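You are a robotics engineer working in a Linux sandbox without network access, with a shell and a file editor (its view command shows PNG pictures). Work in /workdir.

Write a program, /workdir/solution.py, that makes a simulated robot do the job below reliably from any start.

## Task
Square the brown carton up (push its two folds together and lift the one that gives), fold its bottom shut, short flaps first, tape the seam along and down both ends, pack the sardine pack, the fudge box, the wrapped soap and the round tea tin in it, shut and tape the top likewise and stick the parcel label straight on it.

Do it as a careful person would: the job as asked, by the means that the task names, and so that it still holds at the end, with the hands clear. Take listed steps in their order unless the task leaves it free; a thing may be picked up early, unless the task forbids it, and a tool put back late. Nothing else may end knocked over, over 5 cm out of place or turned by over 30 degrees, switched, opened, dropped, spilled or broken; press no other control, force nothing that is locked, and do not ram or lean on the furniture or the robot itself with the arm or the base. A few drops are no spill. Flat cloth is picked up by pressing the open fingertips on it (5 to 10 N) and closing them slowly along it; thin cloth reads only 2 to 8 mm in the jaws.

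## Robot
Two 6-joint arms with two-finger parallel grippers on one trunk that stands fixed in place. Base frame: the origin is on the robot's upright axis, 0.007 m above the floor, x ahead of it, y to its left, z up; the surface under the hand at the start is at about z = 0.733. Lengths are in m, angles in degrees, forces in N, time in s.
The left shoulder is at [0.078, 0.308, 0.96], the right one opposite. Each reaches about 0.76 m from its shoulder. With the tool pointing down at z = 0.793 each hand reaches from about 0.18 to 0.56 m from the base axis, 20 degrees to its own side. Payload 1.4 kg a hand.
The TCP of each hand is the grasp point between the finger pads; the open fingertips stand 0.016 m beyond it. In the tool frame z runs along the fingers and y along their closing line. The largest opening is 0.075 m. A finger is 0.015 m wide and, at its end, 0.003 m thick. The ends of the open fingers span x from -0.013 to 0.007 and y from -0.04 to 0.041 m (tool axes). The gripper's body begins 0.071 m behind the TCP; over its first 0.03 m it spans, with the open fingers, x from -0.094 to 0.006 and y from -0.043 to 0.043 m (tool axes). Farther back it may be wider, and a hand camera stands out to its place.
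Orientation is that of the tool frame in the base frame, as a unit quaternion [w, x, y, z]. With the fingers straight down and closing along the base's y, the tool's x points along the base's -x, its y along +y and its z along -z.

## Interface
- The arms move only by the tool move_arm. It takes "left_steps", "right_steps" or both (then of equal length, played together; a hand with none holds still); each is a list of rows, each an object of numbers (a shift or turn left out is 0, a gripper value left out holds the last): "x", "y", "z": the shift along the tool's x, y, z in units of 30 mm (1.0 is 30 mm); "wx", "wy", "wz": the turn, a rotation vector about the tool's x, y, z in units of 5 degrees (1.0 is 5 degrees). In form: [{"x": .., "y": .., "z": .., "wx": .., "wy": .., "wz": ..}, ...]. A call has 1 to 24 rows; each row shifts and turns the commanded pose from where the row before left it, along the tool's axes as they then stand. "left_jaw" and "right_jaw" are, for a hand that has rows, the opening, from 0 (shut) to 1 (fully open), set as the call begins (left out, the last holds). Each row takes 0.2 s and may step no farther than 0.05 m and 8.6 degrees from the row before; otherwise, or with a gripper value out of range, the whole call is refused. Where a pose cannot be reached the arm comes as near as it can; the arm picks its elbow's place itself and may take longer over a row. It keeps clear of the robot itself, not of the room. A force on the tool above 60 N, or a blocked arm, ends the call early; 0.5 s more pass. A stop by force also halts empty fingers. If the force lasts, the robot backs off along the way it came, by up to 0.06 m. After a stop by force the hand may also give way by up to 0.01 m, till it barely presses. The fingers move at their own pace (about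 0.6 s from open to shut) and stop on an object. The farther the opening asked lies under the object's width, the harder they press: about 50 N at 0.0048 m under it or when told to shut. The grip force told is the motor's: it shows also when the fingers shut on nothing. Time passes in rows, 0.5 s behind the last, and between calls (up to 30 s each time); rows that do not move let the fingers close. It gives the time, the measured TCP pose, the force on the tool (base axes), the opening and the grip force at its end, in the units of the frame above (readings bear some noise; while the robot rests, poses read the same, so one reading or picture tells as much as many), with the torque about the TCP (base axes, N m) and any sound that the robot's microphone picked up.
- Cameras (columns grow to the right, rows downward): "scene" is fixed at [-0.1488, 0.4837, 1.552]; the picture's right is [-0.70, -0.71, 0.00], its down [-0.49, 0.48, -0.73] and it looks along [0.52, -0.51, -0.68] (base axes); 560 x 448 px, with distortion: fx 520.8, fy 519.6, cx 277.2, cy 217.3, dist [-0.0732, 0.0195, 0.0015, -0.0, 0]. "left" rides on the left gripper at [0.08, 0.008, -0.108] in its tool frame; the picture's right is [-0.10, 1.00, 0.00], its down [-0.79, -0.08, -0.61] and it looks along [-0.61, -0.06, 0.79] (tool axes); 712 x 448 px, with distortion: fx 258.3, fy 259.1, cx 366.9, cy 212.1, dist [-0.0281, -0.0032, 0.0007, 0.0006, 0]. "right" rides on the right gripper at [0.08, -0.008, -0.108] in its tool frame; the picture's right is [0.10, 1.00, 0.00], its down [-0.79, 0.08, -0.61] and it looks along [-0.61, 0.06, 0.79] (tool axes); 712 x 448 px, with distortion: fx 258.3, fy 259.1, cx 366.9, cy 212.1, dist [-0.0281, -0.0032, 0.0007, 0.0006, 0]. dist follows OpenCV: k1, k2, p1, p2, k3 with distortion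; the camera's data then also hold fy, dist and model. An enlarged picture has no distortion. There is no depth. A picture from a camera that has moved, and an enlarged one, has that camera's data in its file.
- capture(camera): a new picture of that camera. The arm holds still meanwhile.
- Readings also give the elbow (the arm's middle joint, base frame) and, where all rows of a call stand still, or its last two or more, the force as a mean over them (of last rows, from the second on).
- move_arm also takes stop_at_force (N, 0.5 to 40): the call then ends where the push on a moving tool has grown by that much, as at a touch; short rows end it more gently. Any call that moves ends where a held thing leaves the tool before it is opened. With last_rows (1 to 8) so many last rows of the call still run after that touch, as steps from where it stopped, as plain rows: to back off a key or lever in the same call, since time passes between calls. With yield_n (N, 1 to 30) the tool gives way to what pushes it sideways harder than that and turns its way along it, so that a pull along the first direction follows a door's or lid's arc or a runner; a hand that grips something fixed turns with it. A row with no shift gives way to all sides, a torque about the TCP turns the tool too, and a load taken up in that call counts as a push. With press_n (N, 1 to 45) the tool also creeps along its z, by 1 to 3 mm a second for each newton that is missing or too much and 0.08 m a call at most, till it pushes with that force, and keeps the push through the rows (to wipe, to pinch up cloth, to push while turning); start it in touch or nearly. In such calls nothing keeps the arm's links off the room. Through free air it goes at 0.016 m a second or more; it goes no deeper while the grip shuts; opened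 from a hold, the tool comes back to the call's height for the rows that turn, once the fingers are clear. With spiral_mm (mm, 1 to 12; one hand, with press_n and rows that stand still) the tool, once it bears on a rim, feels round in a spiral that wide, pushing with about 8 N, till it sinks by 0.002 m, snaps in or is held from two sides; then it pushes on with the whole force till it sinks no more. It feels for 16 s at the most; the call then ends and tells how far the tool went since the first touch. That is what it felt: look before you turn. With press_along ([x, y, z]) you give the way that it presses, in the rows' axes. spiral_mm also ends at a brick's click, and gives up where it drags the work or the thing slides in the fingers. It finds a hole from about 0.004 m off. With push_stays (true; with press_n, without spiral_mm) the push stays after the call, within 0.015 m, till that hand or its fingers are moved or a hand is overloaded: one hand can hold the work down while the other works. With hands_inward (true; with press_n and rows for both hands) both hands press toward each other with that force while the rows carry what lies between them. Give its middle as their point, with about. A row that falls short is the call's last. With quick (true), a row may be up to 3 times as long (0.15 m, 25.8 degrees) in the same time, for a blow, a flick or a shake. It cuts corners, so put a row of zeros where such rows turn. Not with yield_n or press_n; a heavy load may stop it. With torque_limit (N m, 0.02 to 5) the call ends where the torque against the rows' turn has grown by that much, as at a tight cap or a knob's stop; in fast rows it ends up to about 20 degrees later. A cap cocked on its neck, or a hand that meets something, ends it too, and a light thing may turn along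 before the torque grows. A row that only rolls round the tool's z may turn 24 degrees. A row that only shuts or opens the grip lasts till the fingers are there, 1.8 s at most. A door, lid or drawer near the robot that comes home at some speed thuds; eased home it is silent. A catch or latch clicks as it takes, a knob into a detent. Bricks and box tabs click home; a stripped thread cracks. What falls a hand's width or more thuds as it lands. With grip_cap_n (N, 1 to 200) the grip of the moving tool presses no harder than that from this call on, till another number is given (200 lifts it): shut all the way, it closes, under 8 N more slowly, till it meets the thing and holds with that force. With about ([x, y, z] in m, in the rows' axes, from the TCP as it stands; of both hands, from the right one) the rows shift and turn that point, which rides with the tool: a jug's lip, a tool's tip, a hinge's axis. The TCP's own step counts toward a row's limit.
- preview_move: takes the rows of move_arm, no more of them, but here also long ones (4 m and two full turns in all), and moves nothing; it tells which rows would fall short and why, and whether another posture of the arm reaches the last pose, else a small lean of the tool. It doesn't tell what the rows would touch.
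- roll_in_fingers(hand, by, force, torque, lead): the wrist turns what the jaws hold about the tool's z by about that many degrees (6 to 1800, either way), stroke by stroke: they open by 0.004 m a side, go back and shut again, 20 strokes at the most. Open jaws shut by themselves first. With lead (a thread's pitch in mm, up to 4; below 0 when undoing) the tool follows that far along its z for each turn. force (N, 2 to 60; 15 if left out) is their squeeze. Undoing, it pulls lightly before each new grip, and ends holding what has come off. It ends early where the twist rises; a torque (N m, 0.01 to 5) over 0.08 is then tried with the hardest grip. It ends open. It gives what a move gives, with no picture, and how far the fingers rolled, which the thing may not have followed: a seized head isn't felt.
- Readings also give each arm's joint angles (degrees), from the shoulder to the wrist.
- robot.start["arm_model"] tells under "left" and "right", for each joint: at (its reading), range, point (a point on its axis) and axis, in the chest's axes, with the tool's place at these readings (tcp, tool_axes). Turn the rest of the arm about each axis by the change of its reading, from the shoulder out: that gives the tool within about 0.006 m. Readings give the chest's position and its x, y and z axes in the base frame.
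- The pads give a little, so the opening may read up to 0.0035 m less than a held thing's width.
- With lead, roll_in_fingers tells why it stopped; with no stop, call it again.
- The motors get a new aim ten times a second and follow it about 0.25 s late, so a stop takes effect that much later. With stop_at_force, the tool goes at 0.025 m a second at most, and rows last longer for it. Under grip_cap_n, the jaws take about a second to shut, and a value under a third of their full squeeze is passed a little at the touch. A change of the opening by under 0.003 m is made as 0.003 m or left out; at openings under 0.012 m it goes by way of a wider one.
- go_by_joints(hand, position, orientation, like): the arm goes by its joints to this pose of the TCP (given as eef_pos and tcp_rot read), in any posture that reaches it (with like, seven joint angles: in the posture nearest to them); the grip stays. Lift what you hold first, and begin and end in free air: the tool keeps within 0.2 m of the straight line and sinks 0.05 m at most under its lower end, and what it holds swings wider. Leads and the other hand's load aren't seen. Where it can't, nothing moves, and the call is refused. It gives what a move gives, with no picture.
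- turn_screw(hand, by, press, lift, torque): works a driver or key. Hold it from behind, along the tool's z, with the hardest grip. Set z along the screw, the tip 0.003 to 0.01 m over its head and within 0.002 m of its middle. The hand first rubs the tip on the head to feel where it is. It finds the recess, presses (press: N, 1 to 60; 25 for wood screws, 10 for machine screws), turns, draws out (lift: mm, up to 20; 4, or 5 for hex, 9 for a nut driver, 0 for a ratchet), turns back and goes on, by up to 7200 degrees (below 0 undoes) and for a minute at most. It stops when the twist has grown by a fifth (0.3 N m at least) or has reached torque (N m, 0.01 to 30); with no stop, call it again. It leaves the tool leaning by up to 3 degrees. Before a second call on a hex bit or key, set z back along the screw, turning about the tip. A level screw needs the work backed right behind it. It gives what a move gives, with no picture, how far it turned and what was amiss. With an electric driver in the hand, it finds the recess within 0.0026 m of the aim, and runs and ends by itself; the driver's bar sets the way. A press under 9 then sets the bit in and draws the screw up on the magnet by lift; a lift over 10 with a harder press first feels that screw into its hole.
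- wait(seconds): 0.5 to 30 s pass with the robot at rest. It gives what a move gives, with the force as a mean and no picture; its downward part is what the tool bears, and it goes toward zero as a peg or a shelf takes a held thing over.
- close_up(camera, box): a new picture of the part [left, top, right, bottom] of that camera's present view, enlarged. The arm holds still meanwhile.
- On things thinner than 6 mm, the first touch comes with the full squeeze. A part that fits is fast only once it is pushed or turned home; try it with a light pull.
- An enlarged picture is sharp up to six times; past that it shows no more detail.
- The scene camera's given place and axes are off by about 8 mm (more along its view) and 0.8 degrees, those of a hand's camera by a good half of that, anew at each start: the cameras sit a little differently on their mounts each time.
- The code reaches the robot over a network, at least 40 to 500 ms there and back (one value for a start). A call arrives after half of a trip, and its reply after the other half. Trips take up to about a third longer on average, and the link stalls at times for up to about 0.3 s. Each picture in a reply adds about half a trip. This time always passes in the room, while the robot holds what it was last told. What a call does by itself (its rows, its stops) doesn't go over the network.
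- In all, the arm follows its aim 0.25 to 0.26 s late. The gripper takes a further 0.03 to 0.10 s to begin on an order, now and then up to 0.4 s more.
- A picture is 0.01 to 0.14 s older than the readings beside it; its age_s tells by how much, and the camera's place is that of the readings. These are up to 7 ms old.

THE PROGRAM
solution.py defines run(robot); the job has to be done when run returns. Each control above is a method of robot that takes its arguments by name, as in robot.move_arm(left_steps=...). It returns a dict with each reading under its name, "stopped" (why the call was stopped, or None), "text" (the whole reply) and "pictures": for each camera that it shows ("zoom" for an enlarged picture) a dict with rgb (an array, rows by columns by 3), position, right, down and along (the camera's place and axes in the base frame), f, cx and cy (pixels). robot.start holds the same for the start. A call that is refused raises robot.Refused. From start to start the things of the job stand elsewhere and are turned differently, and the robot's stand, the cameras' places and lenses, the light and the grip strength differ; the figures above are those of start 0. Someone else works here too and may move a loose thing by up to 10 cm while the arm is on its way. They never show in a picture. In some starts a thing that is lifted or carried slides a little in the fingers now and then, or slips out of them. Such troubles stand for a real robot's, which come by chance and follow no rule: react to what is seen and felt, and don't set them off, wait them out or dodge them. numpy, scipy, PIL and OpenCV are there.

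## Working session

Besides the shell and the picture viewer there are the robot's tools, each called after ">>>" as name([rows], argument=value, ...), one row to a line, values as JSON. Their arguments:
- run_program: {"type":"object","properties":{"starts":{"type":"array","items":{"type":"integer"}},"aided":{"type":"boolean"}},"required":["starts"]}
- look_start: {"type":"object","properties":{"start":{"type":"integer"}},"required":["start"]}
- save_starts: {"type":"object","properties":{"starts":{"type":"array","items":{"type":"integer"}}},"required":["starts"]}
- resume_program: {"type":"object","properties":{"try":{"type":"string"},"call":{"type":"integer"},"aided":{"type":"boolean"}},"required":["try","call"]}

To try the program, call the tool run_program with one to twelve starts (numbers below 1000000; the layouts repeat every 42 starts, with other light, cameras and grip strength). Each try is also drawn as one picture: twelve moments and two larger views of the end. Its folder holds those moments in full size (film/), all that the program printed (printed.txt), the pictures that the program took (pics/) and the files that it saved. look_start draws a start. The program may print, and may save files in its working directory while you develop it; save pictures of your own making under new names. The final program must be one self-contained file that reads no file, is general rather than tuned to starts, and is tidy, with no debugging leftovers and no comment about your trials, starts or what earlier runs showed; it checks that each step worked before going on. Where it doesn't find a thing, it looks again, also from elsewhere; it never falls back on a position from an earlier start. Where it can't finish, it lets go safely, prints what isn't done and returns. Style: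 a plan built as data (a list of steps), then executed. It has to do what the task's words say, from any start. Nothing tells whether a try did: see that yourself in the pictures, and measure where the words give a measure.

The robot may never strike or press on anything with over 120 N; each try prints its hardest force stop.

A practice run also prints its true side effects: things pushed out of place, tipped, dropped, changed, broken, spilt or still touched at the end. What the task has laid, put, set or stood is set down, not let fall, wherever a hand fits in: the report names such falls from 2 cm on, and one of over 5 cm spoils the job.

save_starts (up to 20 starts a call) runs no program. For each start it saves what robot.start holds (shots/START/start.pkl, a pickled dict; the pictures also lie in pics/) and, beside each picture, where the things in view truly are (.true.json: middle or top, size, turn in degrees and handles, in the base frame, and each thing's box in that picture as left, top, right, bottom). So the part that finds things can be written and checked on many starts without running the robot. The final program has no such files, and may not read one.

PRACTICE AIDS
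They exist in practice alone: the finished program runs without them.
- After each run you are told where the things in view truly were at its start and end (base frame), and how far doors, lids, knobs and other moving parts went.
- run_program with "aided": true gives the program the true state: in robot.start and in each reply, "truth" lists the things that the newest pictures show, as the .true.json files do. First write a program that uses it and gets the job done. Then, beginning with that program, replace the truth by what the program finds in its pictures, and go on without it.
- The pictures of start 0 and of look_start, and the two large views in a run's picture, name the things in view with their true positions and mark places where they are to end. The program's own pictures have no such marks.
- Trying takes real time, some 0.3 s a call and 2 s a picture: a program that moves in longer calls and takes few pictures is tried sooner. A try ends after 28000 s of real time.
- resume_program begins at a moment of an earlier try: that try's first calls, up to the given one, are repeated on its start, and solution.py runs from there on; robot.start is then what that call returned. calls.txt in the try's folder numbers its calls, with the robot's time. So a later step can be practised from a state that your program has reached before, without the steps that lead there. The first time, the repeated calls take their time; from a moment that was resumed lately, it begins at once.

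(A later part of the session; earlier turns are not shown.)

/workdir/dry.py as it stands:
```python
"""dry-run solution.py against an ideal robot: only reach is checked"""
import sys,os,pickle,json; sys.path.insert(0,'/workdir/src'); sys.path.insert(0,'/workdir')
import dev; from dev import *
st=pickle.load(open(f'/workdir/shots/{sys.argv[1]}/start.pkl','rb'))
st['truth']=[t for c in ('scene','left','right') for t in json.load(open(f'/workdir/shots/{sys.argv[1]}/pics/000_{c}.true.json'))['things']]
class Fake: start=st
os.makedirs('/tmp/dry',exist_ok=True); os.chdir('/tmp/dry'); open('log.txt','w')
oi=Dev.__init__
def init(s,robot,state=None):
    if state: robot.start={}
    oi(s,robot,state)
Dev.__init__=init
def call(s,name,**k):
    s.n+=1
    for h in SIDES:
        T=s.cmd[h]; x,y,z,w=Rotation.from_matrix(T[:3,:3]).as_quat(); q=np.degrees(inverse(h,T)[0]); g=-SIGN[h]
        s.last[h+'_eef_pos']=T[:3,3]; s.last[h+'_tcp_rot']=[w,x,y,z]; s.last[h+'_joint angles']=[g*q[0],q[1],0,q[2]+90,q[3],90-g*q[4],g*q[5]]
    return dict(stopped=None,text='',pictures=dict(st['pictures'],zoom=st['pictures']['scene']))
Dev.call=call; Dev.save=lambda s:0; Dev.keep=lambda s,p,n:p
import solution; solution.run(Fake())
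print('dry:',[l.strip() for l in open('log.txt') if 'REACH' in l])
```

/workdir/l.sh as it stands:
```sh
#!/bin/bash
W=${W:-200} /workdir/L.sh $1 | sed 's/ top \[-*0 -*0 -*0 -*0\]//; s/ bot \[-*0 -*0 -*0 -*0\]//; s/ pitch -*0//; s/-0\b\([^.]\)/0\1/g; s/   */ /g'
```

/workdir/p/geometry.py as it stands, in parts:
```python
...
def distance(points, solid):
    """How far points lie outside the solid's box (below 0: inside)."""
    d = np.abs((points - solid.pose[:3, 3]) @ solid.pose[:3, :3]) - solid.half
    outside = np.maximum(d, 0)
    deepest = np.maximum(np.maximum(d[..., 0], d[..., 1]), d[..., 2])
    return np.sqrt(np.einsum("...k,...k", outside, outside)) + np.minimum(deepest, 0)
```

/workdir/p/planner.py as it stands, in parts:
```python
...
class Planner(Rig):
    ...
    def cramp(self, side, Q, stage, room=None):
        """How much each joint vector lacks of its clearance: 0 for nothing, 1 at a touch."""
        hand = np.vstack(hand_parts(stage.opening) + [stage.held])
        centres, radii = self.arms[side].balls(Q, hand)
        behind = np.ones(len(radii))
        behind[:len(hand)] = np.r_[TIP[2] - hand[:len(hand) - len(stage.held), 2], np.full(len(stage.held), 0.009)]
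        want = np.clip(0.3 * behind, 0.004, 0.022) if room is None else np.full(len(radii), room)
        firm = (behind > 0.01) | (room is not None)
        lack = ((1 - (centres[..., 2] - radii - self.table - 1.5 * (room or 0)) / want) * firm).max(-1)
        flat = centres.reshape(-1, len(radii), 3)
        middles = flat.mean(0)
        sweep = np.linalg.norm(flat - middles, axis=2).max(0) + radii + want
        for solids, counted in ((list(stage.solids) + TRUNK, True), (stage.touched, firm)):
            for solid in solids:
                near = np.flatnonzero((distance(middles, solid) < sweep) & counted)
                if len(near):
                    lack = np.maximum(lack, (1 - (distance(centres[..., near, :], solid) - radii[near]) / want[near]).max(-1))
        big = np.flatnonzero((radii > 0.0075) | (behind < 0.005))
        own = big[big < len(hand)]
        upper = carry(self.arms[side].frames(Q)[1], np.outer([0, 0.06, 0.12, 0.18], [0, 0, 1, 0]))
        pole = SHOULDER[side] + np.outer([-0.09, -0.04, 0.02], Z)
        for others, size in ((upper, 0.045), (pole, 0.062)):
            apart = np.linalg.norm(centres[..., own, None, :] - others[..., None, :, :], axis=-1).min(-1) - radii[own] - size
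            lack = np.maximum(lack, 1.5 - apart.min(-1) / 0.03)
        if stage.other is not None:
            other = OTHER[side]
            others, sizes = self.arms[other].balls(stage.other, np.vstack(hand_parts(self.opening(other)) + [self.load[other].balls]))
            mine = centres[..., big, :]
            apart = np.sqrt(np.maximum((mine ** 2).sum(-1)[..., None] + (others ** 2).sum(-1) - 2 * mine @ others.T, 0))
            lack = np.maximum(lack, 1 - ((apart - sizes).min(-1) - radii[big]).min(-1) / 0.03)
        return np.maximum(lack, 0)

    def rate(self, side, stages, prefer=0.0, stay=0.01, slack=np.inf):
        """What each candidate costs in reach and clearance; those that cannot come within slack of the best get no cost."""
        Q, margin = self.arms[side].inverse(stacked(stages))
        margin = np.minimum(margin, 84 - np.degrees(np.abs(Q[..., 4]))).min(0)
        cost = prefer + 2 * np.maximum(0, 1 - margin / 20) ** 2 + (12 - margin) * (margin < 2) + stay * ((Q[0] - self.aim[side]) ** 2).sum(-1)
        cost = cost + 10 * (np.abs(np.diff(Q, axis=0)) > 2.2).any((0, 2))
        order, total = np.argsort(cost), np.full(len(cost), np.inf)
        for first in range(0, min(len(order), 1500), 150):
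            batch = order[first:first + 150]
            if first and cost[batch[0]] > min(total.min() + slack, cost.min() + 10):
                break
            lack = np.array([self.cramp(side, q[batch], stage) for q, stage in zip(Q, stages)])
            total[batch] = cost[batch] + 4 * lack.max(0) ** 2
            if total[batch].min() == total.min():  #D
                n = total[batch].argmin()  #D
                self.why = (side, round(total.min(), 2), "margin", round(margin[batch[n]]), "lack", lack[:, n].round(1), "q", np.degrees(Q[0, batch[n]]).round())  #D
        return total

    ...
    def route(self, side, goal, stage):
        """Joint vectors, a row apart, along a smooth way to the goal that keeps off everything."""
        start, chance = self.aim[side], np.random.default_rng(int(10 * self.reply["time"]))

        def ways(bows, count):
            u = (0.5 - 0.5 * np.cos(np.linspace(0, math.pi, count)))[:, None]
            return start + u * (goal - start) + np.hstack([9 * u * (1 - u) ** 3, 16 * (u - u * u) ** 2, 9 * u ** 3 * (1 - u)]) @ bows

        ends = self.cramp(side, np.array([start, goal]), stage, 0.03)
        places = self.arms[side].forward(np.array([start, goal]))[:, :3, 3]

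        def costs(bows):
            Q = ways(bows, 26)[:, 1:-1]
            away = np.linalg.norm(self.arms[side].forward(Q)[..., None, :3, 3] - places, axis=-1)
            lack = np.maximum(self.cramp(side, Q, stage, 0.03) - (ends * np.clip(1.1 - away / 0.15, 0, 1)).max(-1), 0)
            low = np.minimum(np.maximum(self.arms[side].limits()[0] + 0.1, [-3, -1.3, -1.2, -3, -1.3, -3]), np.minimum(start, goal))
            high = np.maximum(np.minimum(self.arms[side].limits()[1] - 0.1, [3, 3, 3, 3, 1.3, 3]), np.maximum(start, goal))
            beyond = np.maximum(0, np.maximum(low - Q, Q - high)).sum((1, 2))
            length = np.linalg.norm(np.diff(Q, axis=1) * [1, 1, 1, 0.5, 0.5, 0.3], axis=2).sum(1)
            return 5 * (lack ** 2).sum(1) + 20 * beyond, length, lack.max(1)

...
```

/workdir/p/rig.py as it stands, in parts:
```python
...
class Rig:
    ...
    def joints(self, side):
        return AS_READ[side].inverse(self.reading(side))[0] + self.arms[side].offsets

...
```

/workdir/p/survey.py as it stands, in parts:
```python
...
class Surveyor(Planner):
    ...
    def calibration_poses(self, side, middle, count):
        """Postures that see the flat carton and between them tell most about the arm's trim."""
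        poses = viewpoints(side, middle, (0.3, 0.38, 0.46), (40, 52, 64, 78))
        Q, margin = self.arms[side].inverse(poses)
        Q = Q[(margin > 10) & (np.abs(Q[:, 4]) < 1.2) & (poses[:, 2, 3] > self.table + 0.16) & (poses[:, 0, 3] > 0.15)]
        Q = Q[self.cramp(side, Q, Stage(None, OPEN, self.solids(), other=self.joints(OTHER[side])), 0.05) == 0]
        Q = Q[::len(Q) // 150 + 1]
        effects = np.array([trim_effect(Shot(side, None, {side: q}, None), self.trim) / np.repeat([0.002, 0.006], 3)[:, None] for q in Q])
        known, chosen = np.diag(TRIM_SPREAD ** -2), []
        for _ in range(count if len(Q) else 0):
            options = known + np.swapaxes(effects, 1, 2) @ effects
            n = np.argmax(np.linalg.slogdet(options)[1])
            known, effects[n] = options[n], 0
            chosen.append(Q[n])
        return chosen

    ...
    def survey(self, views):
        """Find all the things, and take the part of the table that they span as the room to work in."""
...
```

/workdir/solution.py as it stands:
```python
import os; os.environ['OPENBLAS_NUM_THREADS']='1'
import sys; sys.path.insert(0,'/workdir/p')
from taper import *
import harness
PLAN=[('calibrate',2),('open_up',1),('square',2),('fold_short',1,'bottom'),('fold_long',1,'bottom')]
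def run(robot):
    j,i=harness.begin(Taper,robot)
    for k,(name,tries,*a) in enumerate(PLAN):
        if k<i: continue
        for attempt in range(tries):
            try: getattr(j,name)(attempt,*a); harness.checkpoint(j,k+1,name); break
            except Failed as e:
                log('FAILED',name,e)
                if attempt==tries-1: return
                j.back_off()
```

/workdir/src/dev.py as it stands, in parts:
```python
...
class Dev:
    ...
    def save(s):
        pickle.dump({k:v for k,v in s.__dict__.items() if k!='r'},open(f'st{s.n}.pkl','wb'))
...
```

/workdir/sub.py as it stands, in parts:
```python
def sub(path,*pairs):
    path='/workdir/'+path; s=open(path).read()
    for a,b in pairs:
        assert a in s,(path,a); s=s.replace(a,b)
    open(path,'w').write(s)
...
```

```bash
cd /workdir && sed -i "s/PLAN=\[.*/PLAN=[('calibrate',2),('lay_handy',2),('open_up',2),('square',2),('fold_short',1,'bottom'),('fold_long',1,'bottom')]/" solution.py && cat L.sh pic.py
```

```text
#!/bin/bash
# L.sh [run number] : logs of all starts of a run (default last). env: G=grep pattern, W=width, T=tail lines
N=${1:-$(ls /workdir/runs | sort -V | tail -1 | cut -d_ -f1)}
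for R in $(ls -d /workdir/runs/${N}* | sort -V); do echo "== $(basename $R)"; grep -E "${G:-.}" $R/log.txt 2>/dev/null | tail -${T:-400} | cut -c1-${W:-230}; tail -${P:-4} $R/printed.txt 2>/dev/null| cut -c1-250; done
# pic.py run cols scale n1 n2 ... : tile shots by call number -> v/a.png
import sys,glob,pickle,numpy as np,cv2
from PIL import Image
R=sorted(glob.glob('/workdir/runs/'+(sys.argv[1] if sys.argv[1]!='-' else '')+'*'))[-1]; cols=int(sys.argv[2]); sc=float(sys.argv[3])
have=sorted(int(f.split('shot')[-1][:-4]) for f in glob.glob(R+'/shot*.pkl')); ns=[]
for a in sys.argv[4:]:
    if ':' in a: lo,hi=map(int,a.split(':')); ns+=[n for n in have if lo<=n<=hi]
    else: ns.append(max(n for n in have if n<=int(a)))
ims=[]
for n in ns:
    im=pickle.load(open(R+'/shot%03d.pkl'%n,'rb'))['pic']['rgb'].copy(); im=cv2.resize(im,(int(im.shape[1]*448*sc/im.shape[0]),int(448*sc)),interpolation=cv2.INTER_AREA); cv2.putText(im,str(n),(5,20),0,.6,(255,255,0),2); ims.append(im)
rows=[np.hstack(ims[i:i+cols]) for i in range(0,len(ims),cols)]; w=max(r.shape[1] for r in rows)
Image.fromarray(np.vstack([np.pad(r,((0,0),(0,w-r.shape[1]),(0,0))) for r in rows])).save('/workdir/v/a.png'); print(ns)
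```

>>> resume_program(try="052_start11", call=44, aided=true)

```text
start 11: the program ran to its end; ended at 165 s after 57 calls; force stops 0; side effects: none; picture: runs/059_start11/film.png
truly, at the start (base frame, m): sardine pack middle [0.382, 0.255, 0.746], turned -39.0 degrees; brown carton inside top [0.455, -0.103, 0.82], turned -84.0 degrees; fudge box middle [0.406, 0.13, 0.75], turned -41.0 degrees; wrapped soap middle [0.509, 0.232, 0.745], turned 94.0 degrees; round tea tin middle [0.312, 0.078, 0.751], turned 33.0 degrees; parcel label middle [0.598, 0.173, 0.807], turned -84.0 degrees; brown carton left bottom flap middle [0.406, -0.072, 0.741], turned to 0.0 degrees (shut 90.0, open 0.0); brown carton front bottom flap middle [0.406, -0.108, 0.734], turned to 0.0 degrees (shut 90.0, open 0.0); brown carton left wall middle [0.496, -0.063, 0.741], turned to 2.0 degrees (shut 90.0, open 0.0); brown carton back bottom flap middle [0.423, -0.277, 0.744], turned to 0.0 degrees (shut 90.0, open 0.0); brown carton right bottom flap middle [0.43, -0.311, 0.737], turned to -0.0 degrees (shut 90.0, open 0.0); brown carton back wall middle [0.516, -0.267, 0.744], turned to 178.0 degrees (shut 90.0, open 0.0); brown carton left top flap middle [0.585, -0.054, 0.741], turned to 0.0 degrees (shut 90.0, open 0.0); brown carton front top flap middle [0.592, -0.089, 0.734], turned to 0.0 degrees (shut 90.0, open 0.0); brown carton right wall middle [0.519, -0.303, 0.737], turned to 2.0 degrees (shut 90.0, open 0.0); label feeder middle [0.624, 0.175, 0.769], turned -84.0 degrees
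truly, at the end (base frame, m): brown carton middle [0.429, 0.031, 0.773], turned -92.0 degrees; sardine pack middle [0.382, 0.255, 0.746], turned -39.0 degrees; brown carton inside top [0.383, 0.005, 0.855], turned -92.0 degrees; fudge box middle [0.406, 0.13, 0.75], turned -41.0 degrees; wrapped soap middle [0.509, 0.232, 0.745], turned 94.0 degrees; round tea tin middle [0.312, 0.078, 0.751], turned 33.0 degrees; parcel label middle [0.598, 0.173, 0.807], turned -84.0 degrees; brown carton left bottom flap middle [0.34, 0.063, 0.825], turned to 0.1 degrees (shut 90.0, open 0.0); brown carton left wall middle [0.43, 0.06, 0.826], turned to 25.8 degrees (shut 90.0, open 0.0); brown carton left top flap middle [0.52, 0.057, 0.826], turned to -0.4 degrees (shut 90.0, open 0.0); brown carton back bottom flap middle [0.33, -0.136, 0.796], turned to 0.2 degrees (shut 90.0, open 0.0); brown carton front bottom flap middle [0.335, 0.034, 0.773], turned to 1.0 degrees (shut 90.0, open 0.0); brown carton back wall middle [0.424, -0.138, 0.796], turned to 154.2 degrees (shut 90.0, open 0.0); brown carton right bottom flap middle [0.333, -0.164, 0.744], turned to 1.1 degrees (shut 90.0, open 0.0); brown carton front top flap middle [0.523, 0.028, 0.773], turned to 1.1 degrees (shut 90.0, open 0.0); brown carton right wall middle [0.423, -0.167, 0.744], turned to 25.8 degrees (shut 90.0, open 0.0)
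truly, parts that move: brown carton left bottom flap turns from 90 (shut) to 0 (open) degrees: 0 at the start, 0 to 0.1 on the way, 0.1 at the end; brown carton front bottom flap turns from 90 (shut) to 0 (open) degrees: 0 at the start, 0 to 1 on the way, 1 at the end; brown carton left wall turns from 90 (shut) to 0 (open) degrees: 2 at the start, 2 to 97.8 on the way, 25.8 at the end; brown carton back bottom flap turns from 90 (shut) to 0 (open) degrees: 0 at the start, 0 to 0.2 on the way, 0.2 at the end; brown carton right bottom flap turns from 90 (shut) to 0 (open) degrees: -0 at the start, -0 to 1.1 on the way, 1.1 at the end; brown carton back wall turns from 90 (shut) to 0 (open) degrees: 178 at the start, 82.2 to 178 on the way, 154.2 at the end; brown carton left top flap turns from 90 (shut) to 0 (open) degrees: 0 at the start, -0.4 to 0 on the way, -0.4 at the end; brown carton front top flap turns from 90 (shut) to 0 (open) degrees: 0 at the start, 0 to 1.1 on the way, 1.1 at the end
```

```bash
cd /workdir && ./l.sh
```

```text
== 059_start11
44 begin 05:25:17 (/workdir/runs/052_start11/ck0044.pkl 0.9)
47 seen carton 0.86/0.86 511 [501 -100 89] yaw 95 roll 90 c 2 top [-1 -1 7 0] bot [0 1 4 0] ERR [2 -2 0] -0.3 [0 -1 -1 7 0 0 1 4 0]
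47 opening cost 1.66
47 STEP 2 lay_handy | sim 77 wall 38 cpu 1
50 seen carton 0.85/0.85 516 [501 -100 89] yaw 95 roll 90 c 1 top [-1 -1 8 0] bot [0 0 4 -1] ERR [2 -2 1] -0.3 [-1 -1 -1 8 0 0 0 4 -1]
50 folds ((l 1) (r 1.6))
56 table felt (([5 -3 4] [0 0 -3]) ([4 2 0] [1 0 -4]))
60 (2 3 414 (([123 15 2] [0 -3 0]) ([-296 18 11] [-1 3 1]))) TRUE [500 -96 89] yaw 95 roll 90 c 2
65 (5 10 396 (([123 16 2] [1 -7 -2]) ([-261 26 105] [-1 8 -4]))) TRUE [498 -97 88] yaw 94 roll 90 c 36
67 (7 3 345 (([126 15 1] [0 -2 -1]) ([-184 18 166] [-1 3 -1]))) TRUE [501 -96 89] yaw 95 roll 90 c 70
70 (10 0.4 312 (([126 16 1] [0 -1 -1]) ([-138 -2 176] [-1 1 -4]))) TRUE [510 -93 89] yaw 100 roll 90 c 86
75 seen carton 0.29/0.29 345 [492 -107 88] yaw -2 roll 90 pitch -1 c 65 top [-2 0 4 6] bot [1 -10 9 -1] ERR [64 -110 -34] -89.8 [40 -2 -1 3 5 1 -10 8 -1]
79 seen carton 0.20/0.20 237 [417 -121 90] yaw 95 roll 91 c 87 top [1 -4 0 -3] bot [-1 -3 4 1] ERR [-11 -125 -32] 6.4 [61 1 -4 -1 -4 -1 -3 3 0]
83 seen carton 0.37/0.37 272 [429 -13 89] yaw 89 roll 90 c 23 top [1 6 3 0] bot [-4 1 6 -4] ERR [1 -16 -34] 0.8 [-3 1 5 3 -1 -4 0 5 -5]
83 FAILED open_up the carton is not as it should be
91 seen carton 0.34/0.34 331 [462 37 89] yaw 88 roll 90 pitch -1 c 5 top [-2 0 7 3] bot [0 0 3 -2] ERR [34 34 -34] -0.4 [-21 -2 0 7 2 -1 0 2 -3]
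96 seen carton 0.38/0.38 362 [434 107 88] yaw 86 roll 90 c 40 top [2 9 10 0] bot [1 -1 4 -2] ERR [6 104 -34] -1.6 [14 2 9 10 -1 1 -1 3 -3]
101 seen carton 0.36/0.36 449 [437 104 87] yaw 88 roll 92 pitch -1 c 41 top [-2 15 99 -1] bot [3 3 122 6] ERR [8 101 -35] -0.4 [15 -1 15 99 -2 3 3 121 5]
101 FAILED open_up the carton is not as it should be
```

```bash
cd /workdir && python3 pic.py 059 3 0.8 73:79 && sed -n 68,76p runs/059_start11/calls.txt | cut -c1-200
```

```text
[73, 74, 75, 77, 78, 79]
68 106.6 s move_arm
69 107.8 s move_arm
70 108.8 s move_arm
71 110.1 s move_arm
72 113.8 s move_arm
73 113.9 s capture
74 114.0 s capture
75 114.2 s close_up
76 117.9 s move_arm
```

View /workdir/v/a.png

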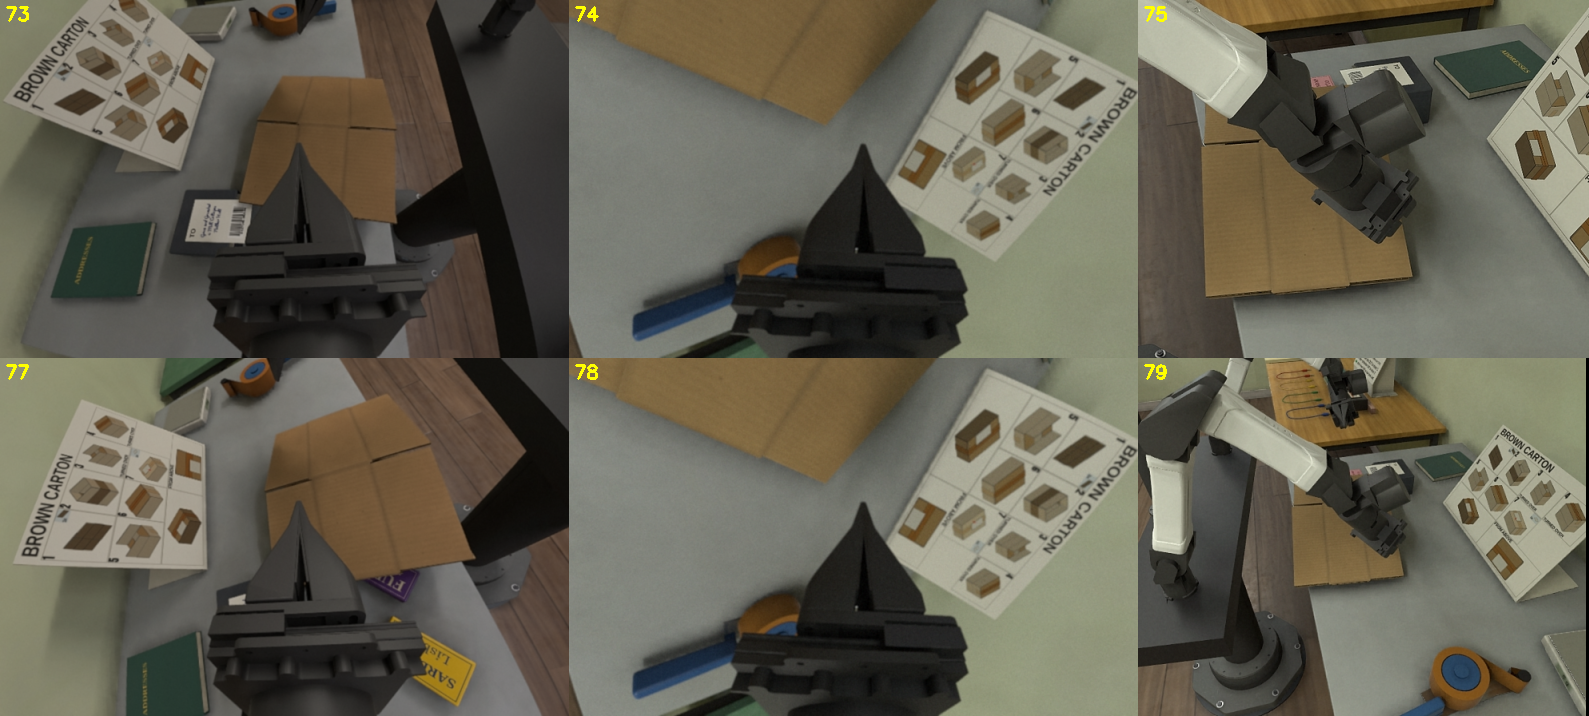

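```bash
cd /workdir && ls runs/059_start11/film/ && cat tile.py | head -20
```

```text
00_0s.png
01_14s.png
02_33s.png
03_47s.png
04_65s.png
05_79s.png
06_98s.png
07_110s.png
08_123s.png
09_138s.png
10_162s.png
11_165s.png
import sys
from PIL import Image
def tile(files,out,cols=3,scale=1.0):
    ims=[Image.open(f).convert('RGB') for f in files]
    ims=[i.resize((int(i.width*scale),int(i.height*scale)),Image.LANCZOS) for i in ims]
    w=max(i.width for i in ims);h=max(i.height for i in ims)
    rows=(len(ims)+cols-1)//cols
    W=Image.new('RGB',(w*min(cols,len(ims)),h*rows))
    for k,i in enumerate(ims): W.paste(i,((k%cols)*w,(k//cols)*h))
    W.save(out)
if __name__=='__main__':
    tile(sys.argv[4:],sys.argv[1],int(sys.argv[2]),float(sys.argv[3]))
```

View /workdir/runs/059_start11/film.png

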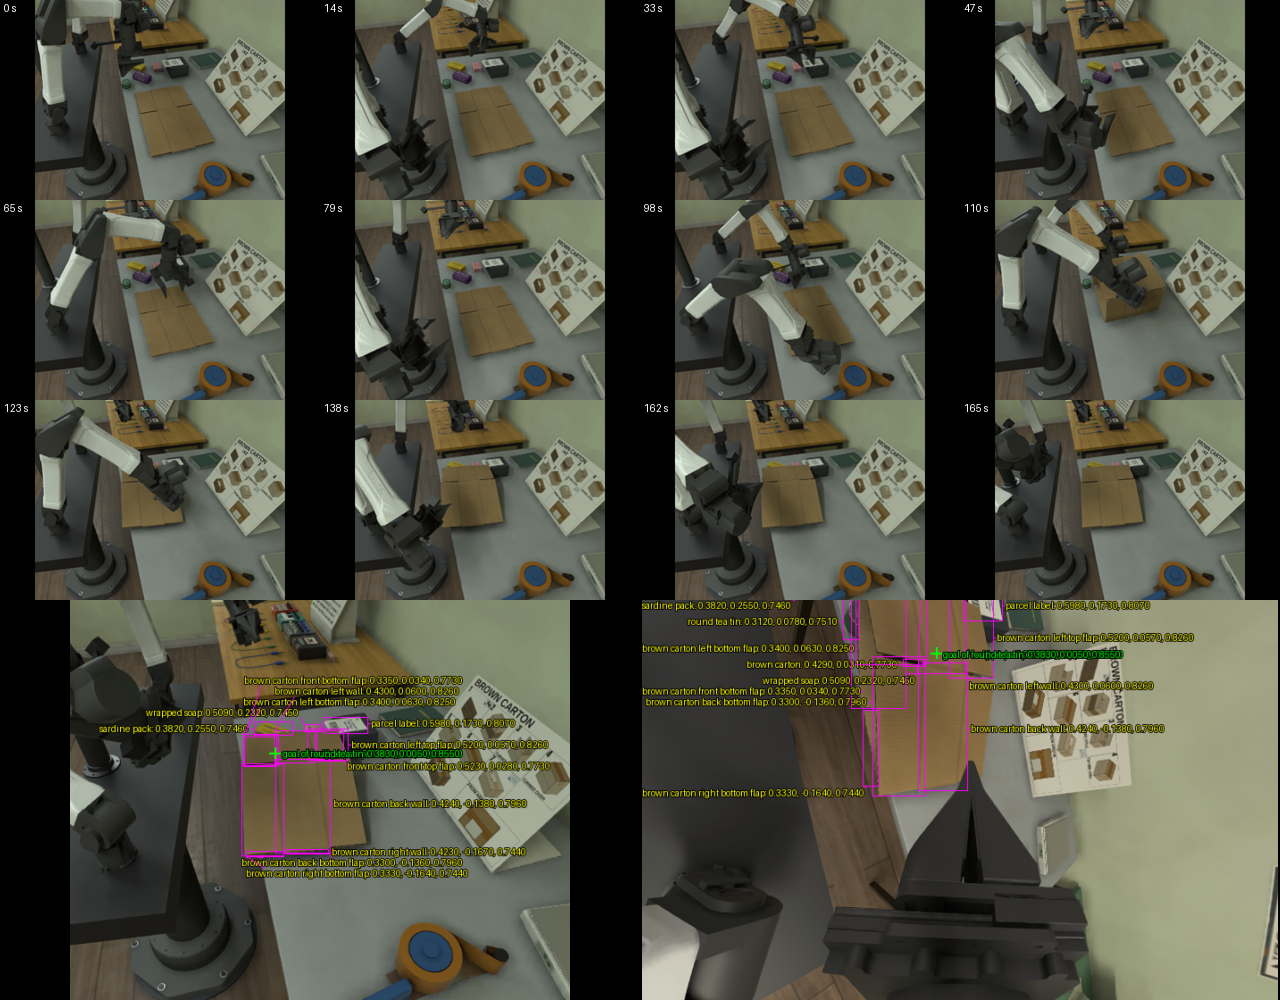

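```bash
cd /workdir && python3 -c "
from PIL import Image
a=Image.open('runs/059_start11/film/07_110s.png'); b=Image.open('runs/059_start11/film/06_98s.png'); print(a.size)
w,h=a.size
W=Image.new('RGB',(1400,700))
for k,i in enumerate((b,a)): W.paste(i.crop((int(w*.3),0,int(w*.3)+int(h*.7),int(h*.7))).resize((700,700),Image.LANCZOS),(700*k,0))
W.save('v/a.png')"; ls runs/059_start11 | head -50; cat t/dry.py
```

```text
(640, 400)
calls.txt
ck0047.pkl
film
film.png
log.txt
o047_001_carton.jpg
o050_002_carton.jpg
o075_003_carton.jpg
o079_004_carton.jpg
o083_005_carton.jpg
o091_006_carton.jpg
o096_007_carton.jpg
o101_008_carton.jpg
pics
printed.txt
shot045.pkl
shot046.pkl
shot047.pkl
shot048.pkl
shot049.pkl
shot050.pkl
shot073.pkl
shot074.pkl
shot075.pkl
shot077.pkl
shot078.pkl
shot079.pkl
shot081.pkl
shot082.pkl
shot083.pkl
shot089.pkl
shot090.pkl
shot091.pkl
shot094.pkl
shot095.pkl
shot096.pkl
shot099.pkl
shot100.pkl
shot101.pkl
solution.py
from common import *
from survey import *
import copy
LAY=pickle.load(open('/workdir/t/lay.pkl','rb')); st=pickle.load(open('/workdir/shots/9/start.pkl','rb'))
def make(cls,n):
    class Fake:
        start=st; Refused=KeyError; t=0
        def move_arm(s,**k):
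            s.t+=.7+.2*max([len(b) for a,b in k.items() if 'steps' in a]+[0]); r=dict(j.reply,stopped=None,text='',time=s.t)
            for h in SIDES:
                T=AS_READ[h].forward(j.aim[h]); r[h+'_eef_pos']=T[:3,3]; r[h+'_tcp_rot']=np.roll(Rotation.from_matrix(T[:3,:3]).as_quat(),1)
                if h+'_jaw' in k: r[h+'_grip_width']=max(k[h+'_jaw']*.075,getattr(j,'fake_width',.003))
            return r
        wait=move_arm
    class Dry(cls):
        def shoot(s,*a,**k): pass
        def watch(s,*g,**k):
            if g: s.things['carton']=g[0]
            return s.carton
        def close_look(s,side,name): j.fake_width=2*GOODS[name][1][1] if name in GOODS else .022; return True
        def review(s): pass
        def pinch(s,*a): j.fake_width=.003; cls.pinch(s,*a)
    j=Dry(Fake()); j.table,j.things=copy.deepcopy(LAY[n]); j.home=dict(j.things)
    feet=corners([s for s in j.solids() if s.colour]); j.free=cv2.convexHull(feet[feet[:,2]<j.table+.02,:2].astype(np.float32))[:,0].astype(float)
    j.step_back(); return j
```

View /workdir/v/a.png

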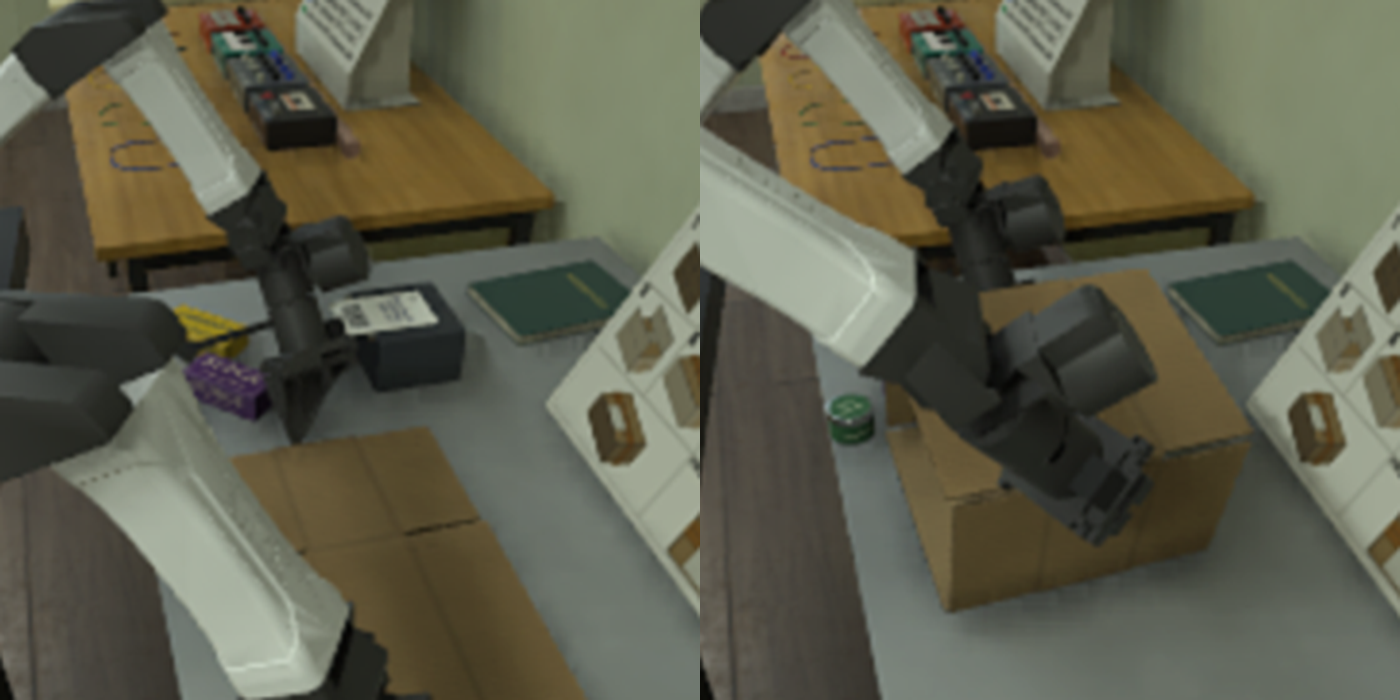

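```bash
cd /workdir && cat sub.py && python3 - <<'E'
from sub import *
sub('p/planner.py',
('"""How much each joint vector lacks of its clearance: 0 for nothing, 1 at a touch."""','"""How much each ball of the arm lacks of its clearance at each joint vector: 0 for nothing, 1 at a touch."""'),
('lack = ((1 - (centres[..., 2] - radii - self.table - 1.5 * (room or 0)) / want) * firm).max(-1)','lack = np.maximum(1 - (centres[..., 2] - radii - self.table - 1.5 * (room or 0)) / want, 0) * firm'),
('lack = np.maximum(lack, (1 - (distance(centres[..., near, :], solid) - radii[near]) / want[near]).max(-1))','lack[..., near] = np.maximum(lack[..., near], 1 - (distance(centres[..., near, :], solid) - radii[near]) / want[near])'),
('lack = np.maximum(lack, 1.5 - apart.min(-1) / 0.03)','lack[..., own] = np.maximum(lack[..., own], 1.5 - apart / 0.03)'),
('''lack = np.maximum(lack, 1 - ((apart - sizes).min(-1) - radii[big]).min(-1) / 0.03)
        return np.maximum(lack, 0)''','''lack[..., big] = np.maximum(lack[..., big], 1 - ((apart - sizes).min(-1) - radii[big]) / 0.03)
        return lack'''),
('self.cramp(side, q[batch], stage) for q','self.cramp(side, q[batch], stage).max(-1) for q'),
('''        ends = self.cramp(side, np.array([start, goal]), stage, 0.03)
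''','''        ends = self.cramp(side, np.array([start, goal]), stage, 0.03)
        ends = np.maximum(ends, np.minimum(0.3, ends.max(1, keepdims=True)))
'''),
('lack = np.maximum(self.cramp(side, Q, stage, 0.03) - (ends * np.clip(1.1 - away / 0.15, 0, 1)).max(-1), 0)','lack = np.maximum(self.cramp(side, Q, stage, 0.03) - (ends * np.clip(1.1 - away[..., None] / 0.15, 0, 1)).max(-2), 0).max(-1)'))
sub('p/survey.py',('other=self.joints(OTHER[side])), 0.05) == 0]','other=self.joints(OTHER[side])), 0.05).max(-1) == 0]'))
E
grep -n "cramp" p/*.py; cat t/D.sh t/d1.py
```

```text
def sub(path,*pairs):
    path='/workdir/'+path; s=open(path).read()
    for a,b in pairs:
        assert a in s,(path,a); s=s.replace(a,b)
    open(path,'w').write(s)
def cut(path,a,b,new=''):
    path='/workdir/'+path; s=open(path).read(); i=s.index(a); j=s.index(b,i) if b else len(s); open(path,'w').write(s[:i]+new+s[j:])
p/planner.py:63:    def cramp(self, side, Q, stage, room=None):
p/planner.py:106:            lack = np.array([self.cramp(side, q[batch], stage).max(-1) for q, stage in zip(Q, stages)])
p/planner.py:127:        ends = self.cramp(side, np.array([start, goal]), stage, 0.03)
p/planner.py:134:            lack = np.maximum(self.cramp(side, Q, stage, 0.03) - (ends * np.clip(1.1 - away[..., None] / 0.15, 0, 1)).max(-2), 0).max(-1)
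p/survey.py:27:        Q = Q[self.cramp(side, Q, Stage(None, OPEN, self.solids(), other=self.joints(OTHER[side])), 0.05).max(-1) == 0]
#!/bin/bash
# D.sh script keywords : dry run on all layouts
export OPENBLAS_NUM_THREADS=1; cd /workdir/t
python3 $1 "${3:-(0,1,2,3,5,6,7)}" $2 > /tmp/a 2>&1 & python3 $1 "${4:-(8,9,10,11,16,18)}" $2 > /tmp/b 2>&1; wait; cat /tmp/a /tmp/b | paste -sd'|' | sed 's/==/\n/g; s/  */ /g'
from dry import *
from taper import *
import trace_dev
trace_dev.hooks['log']=lambda s: print(s) if any(k in s for k in sys.argv[2].split(',')) else None
for n in eval(sys.argv[1]):
    print('==',n); j=make(Taper,n); t=time.time()
    try:
        j.lay_handy(0); j.open_up(0); j.square(0); j.fold_short(0,'bottom'); j.fold_long(0,'bottom')
    except Failed as e: print('FAILED',e)
    print('%.1f s cpu, sim %d'%(time.time()-t,j.reply['time']))
```

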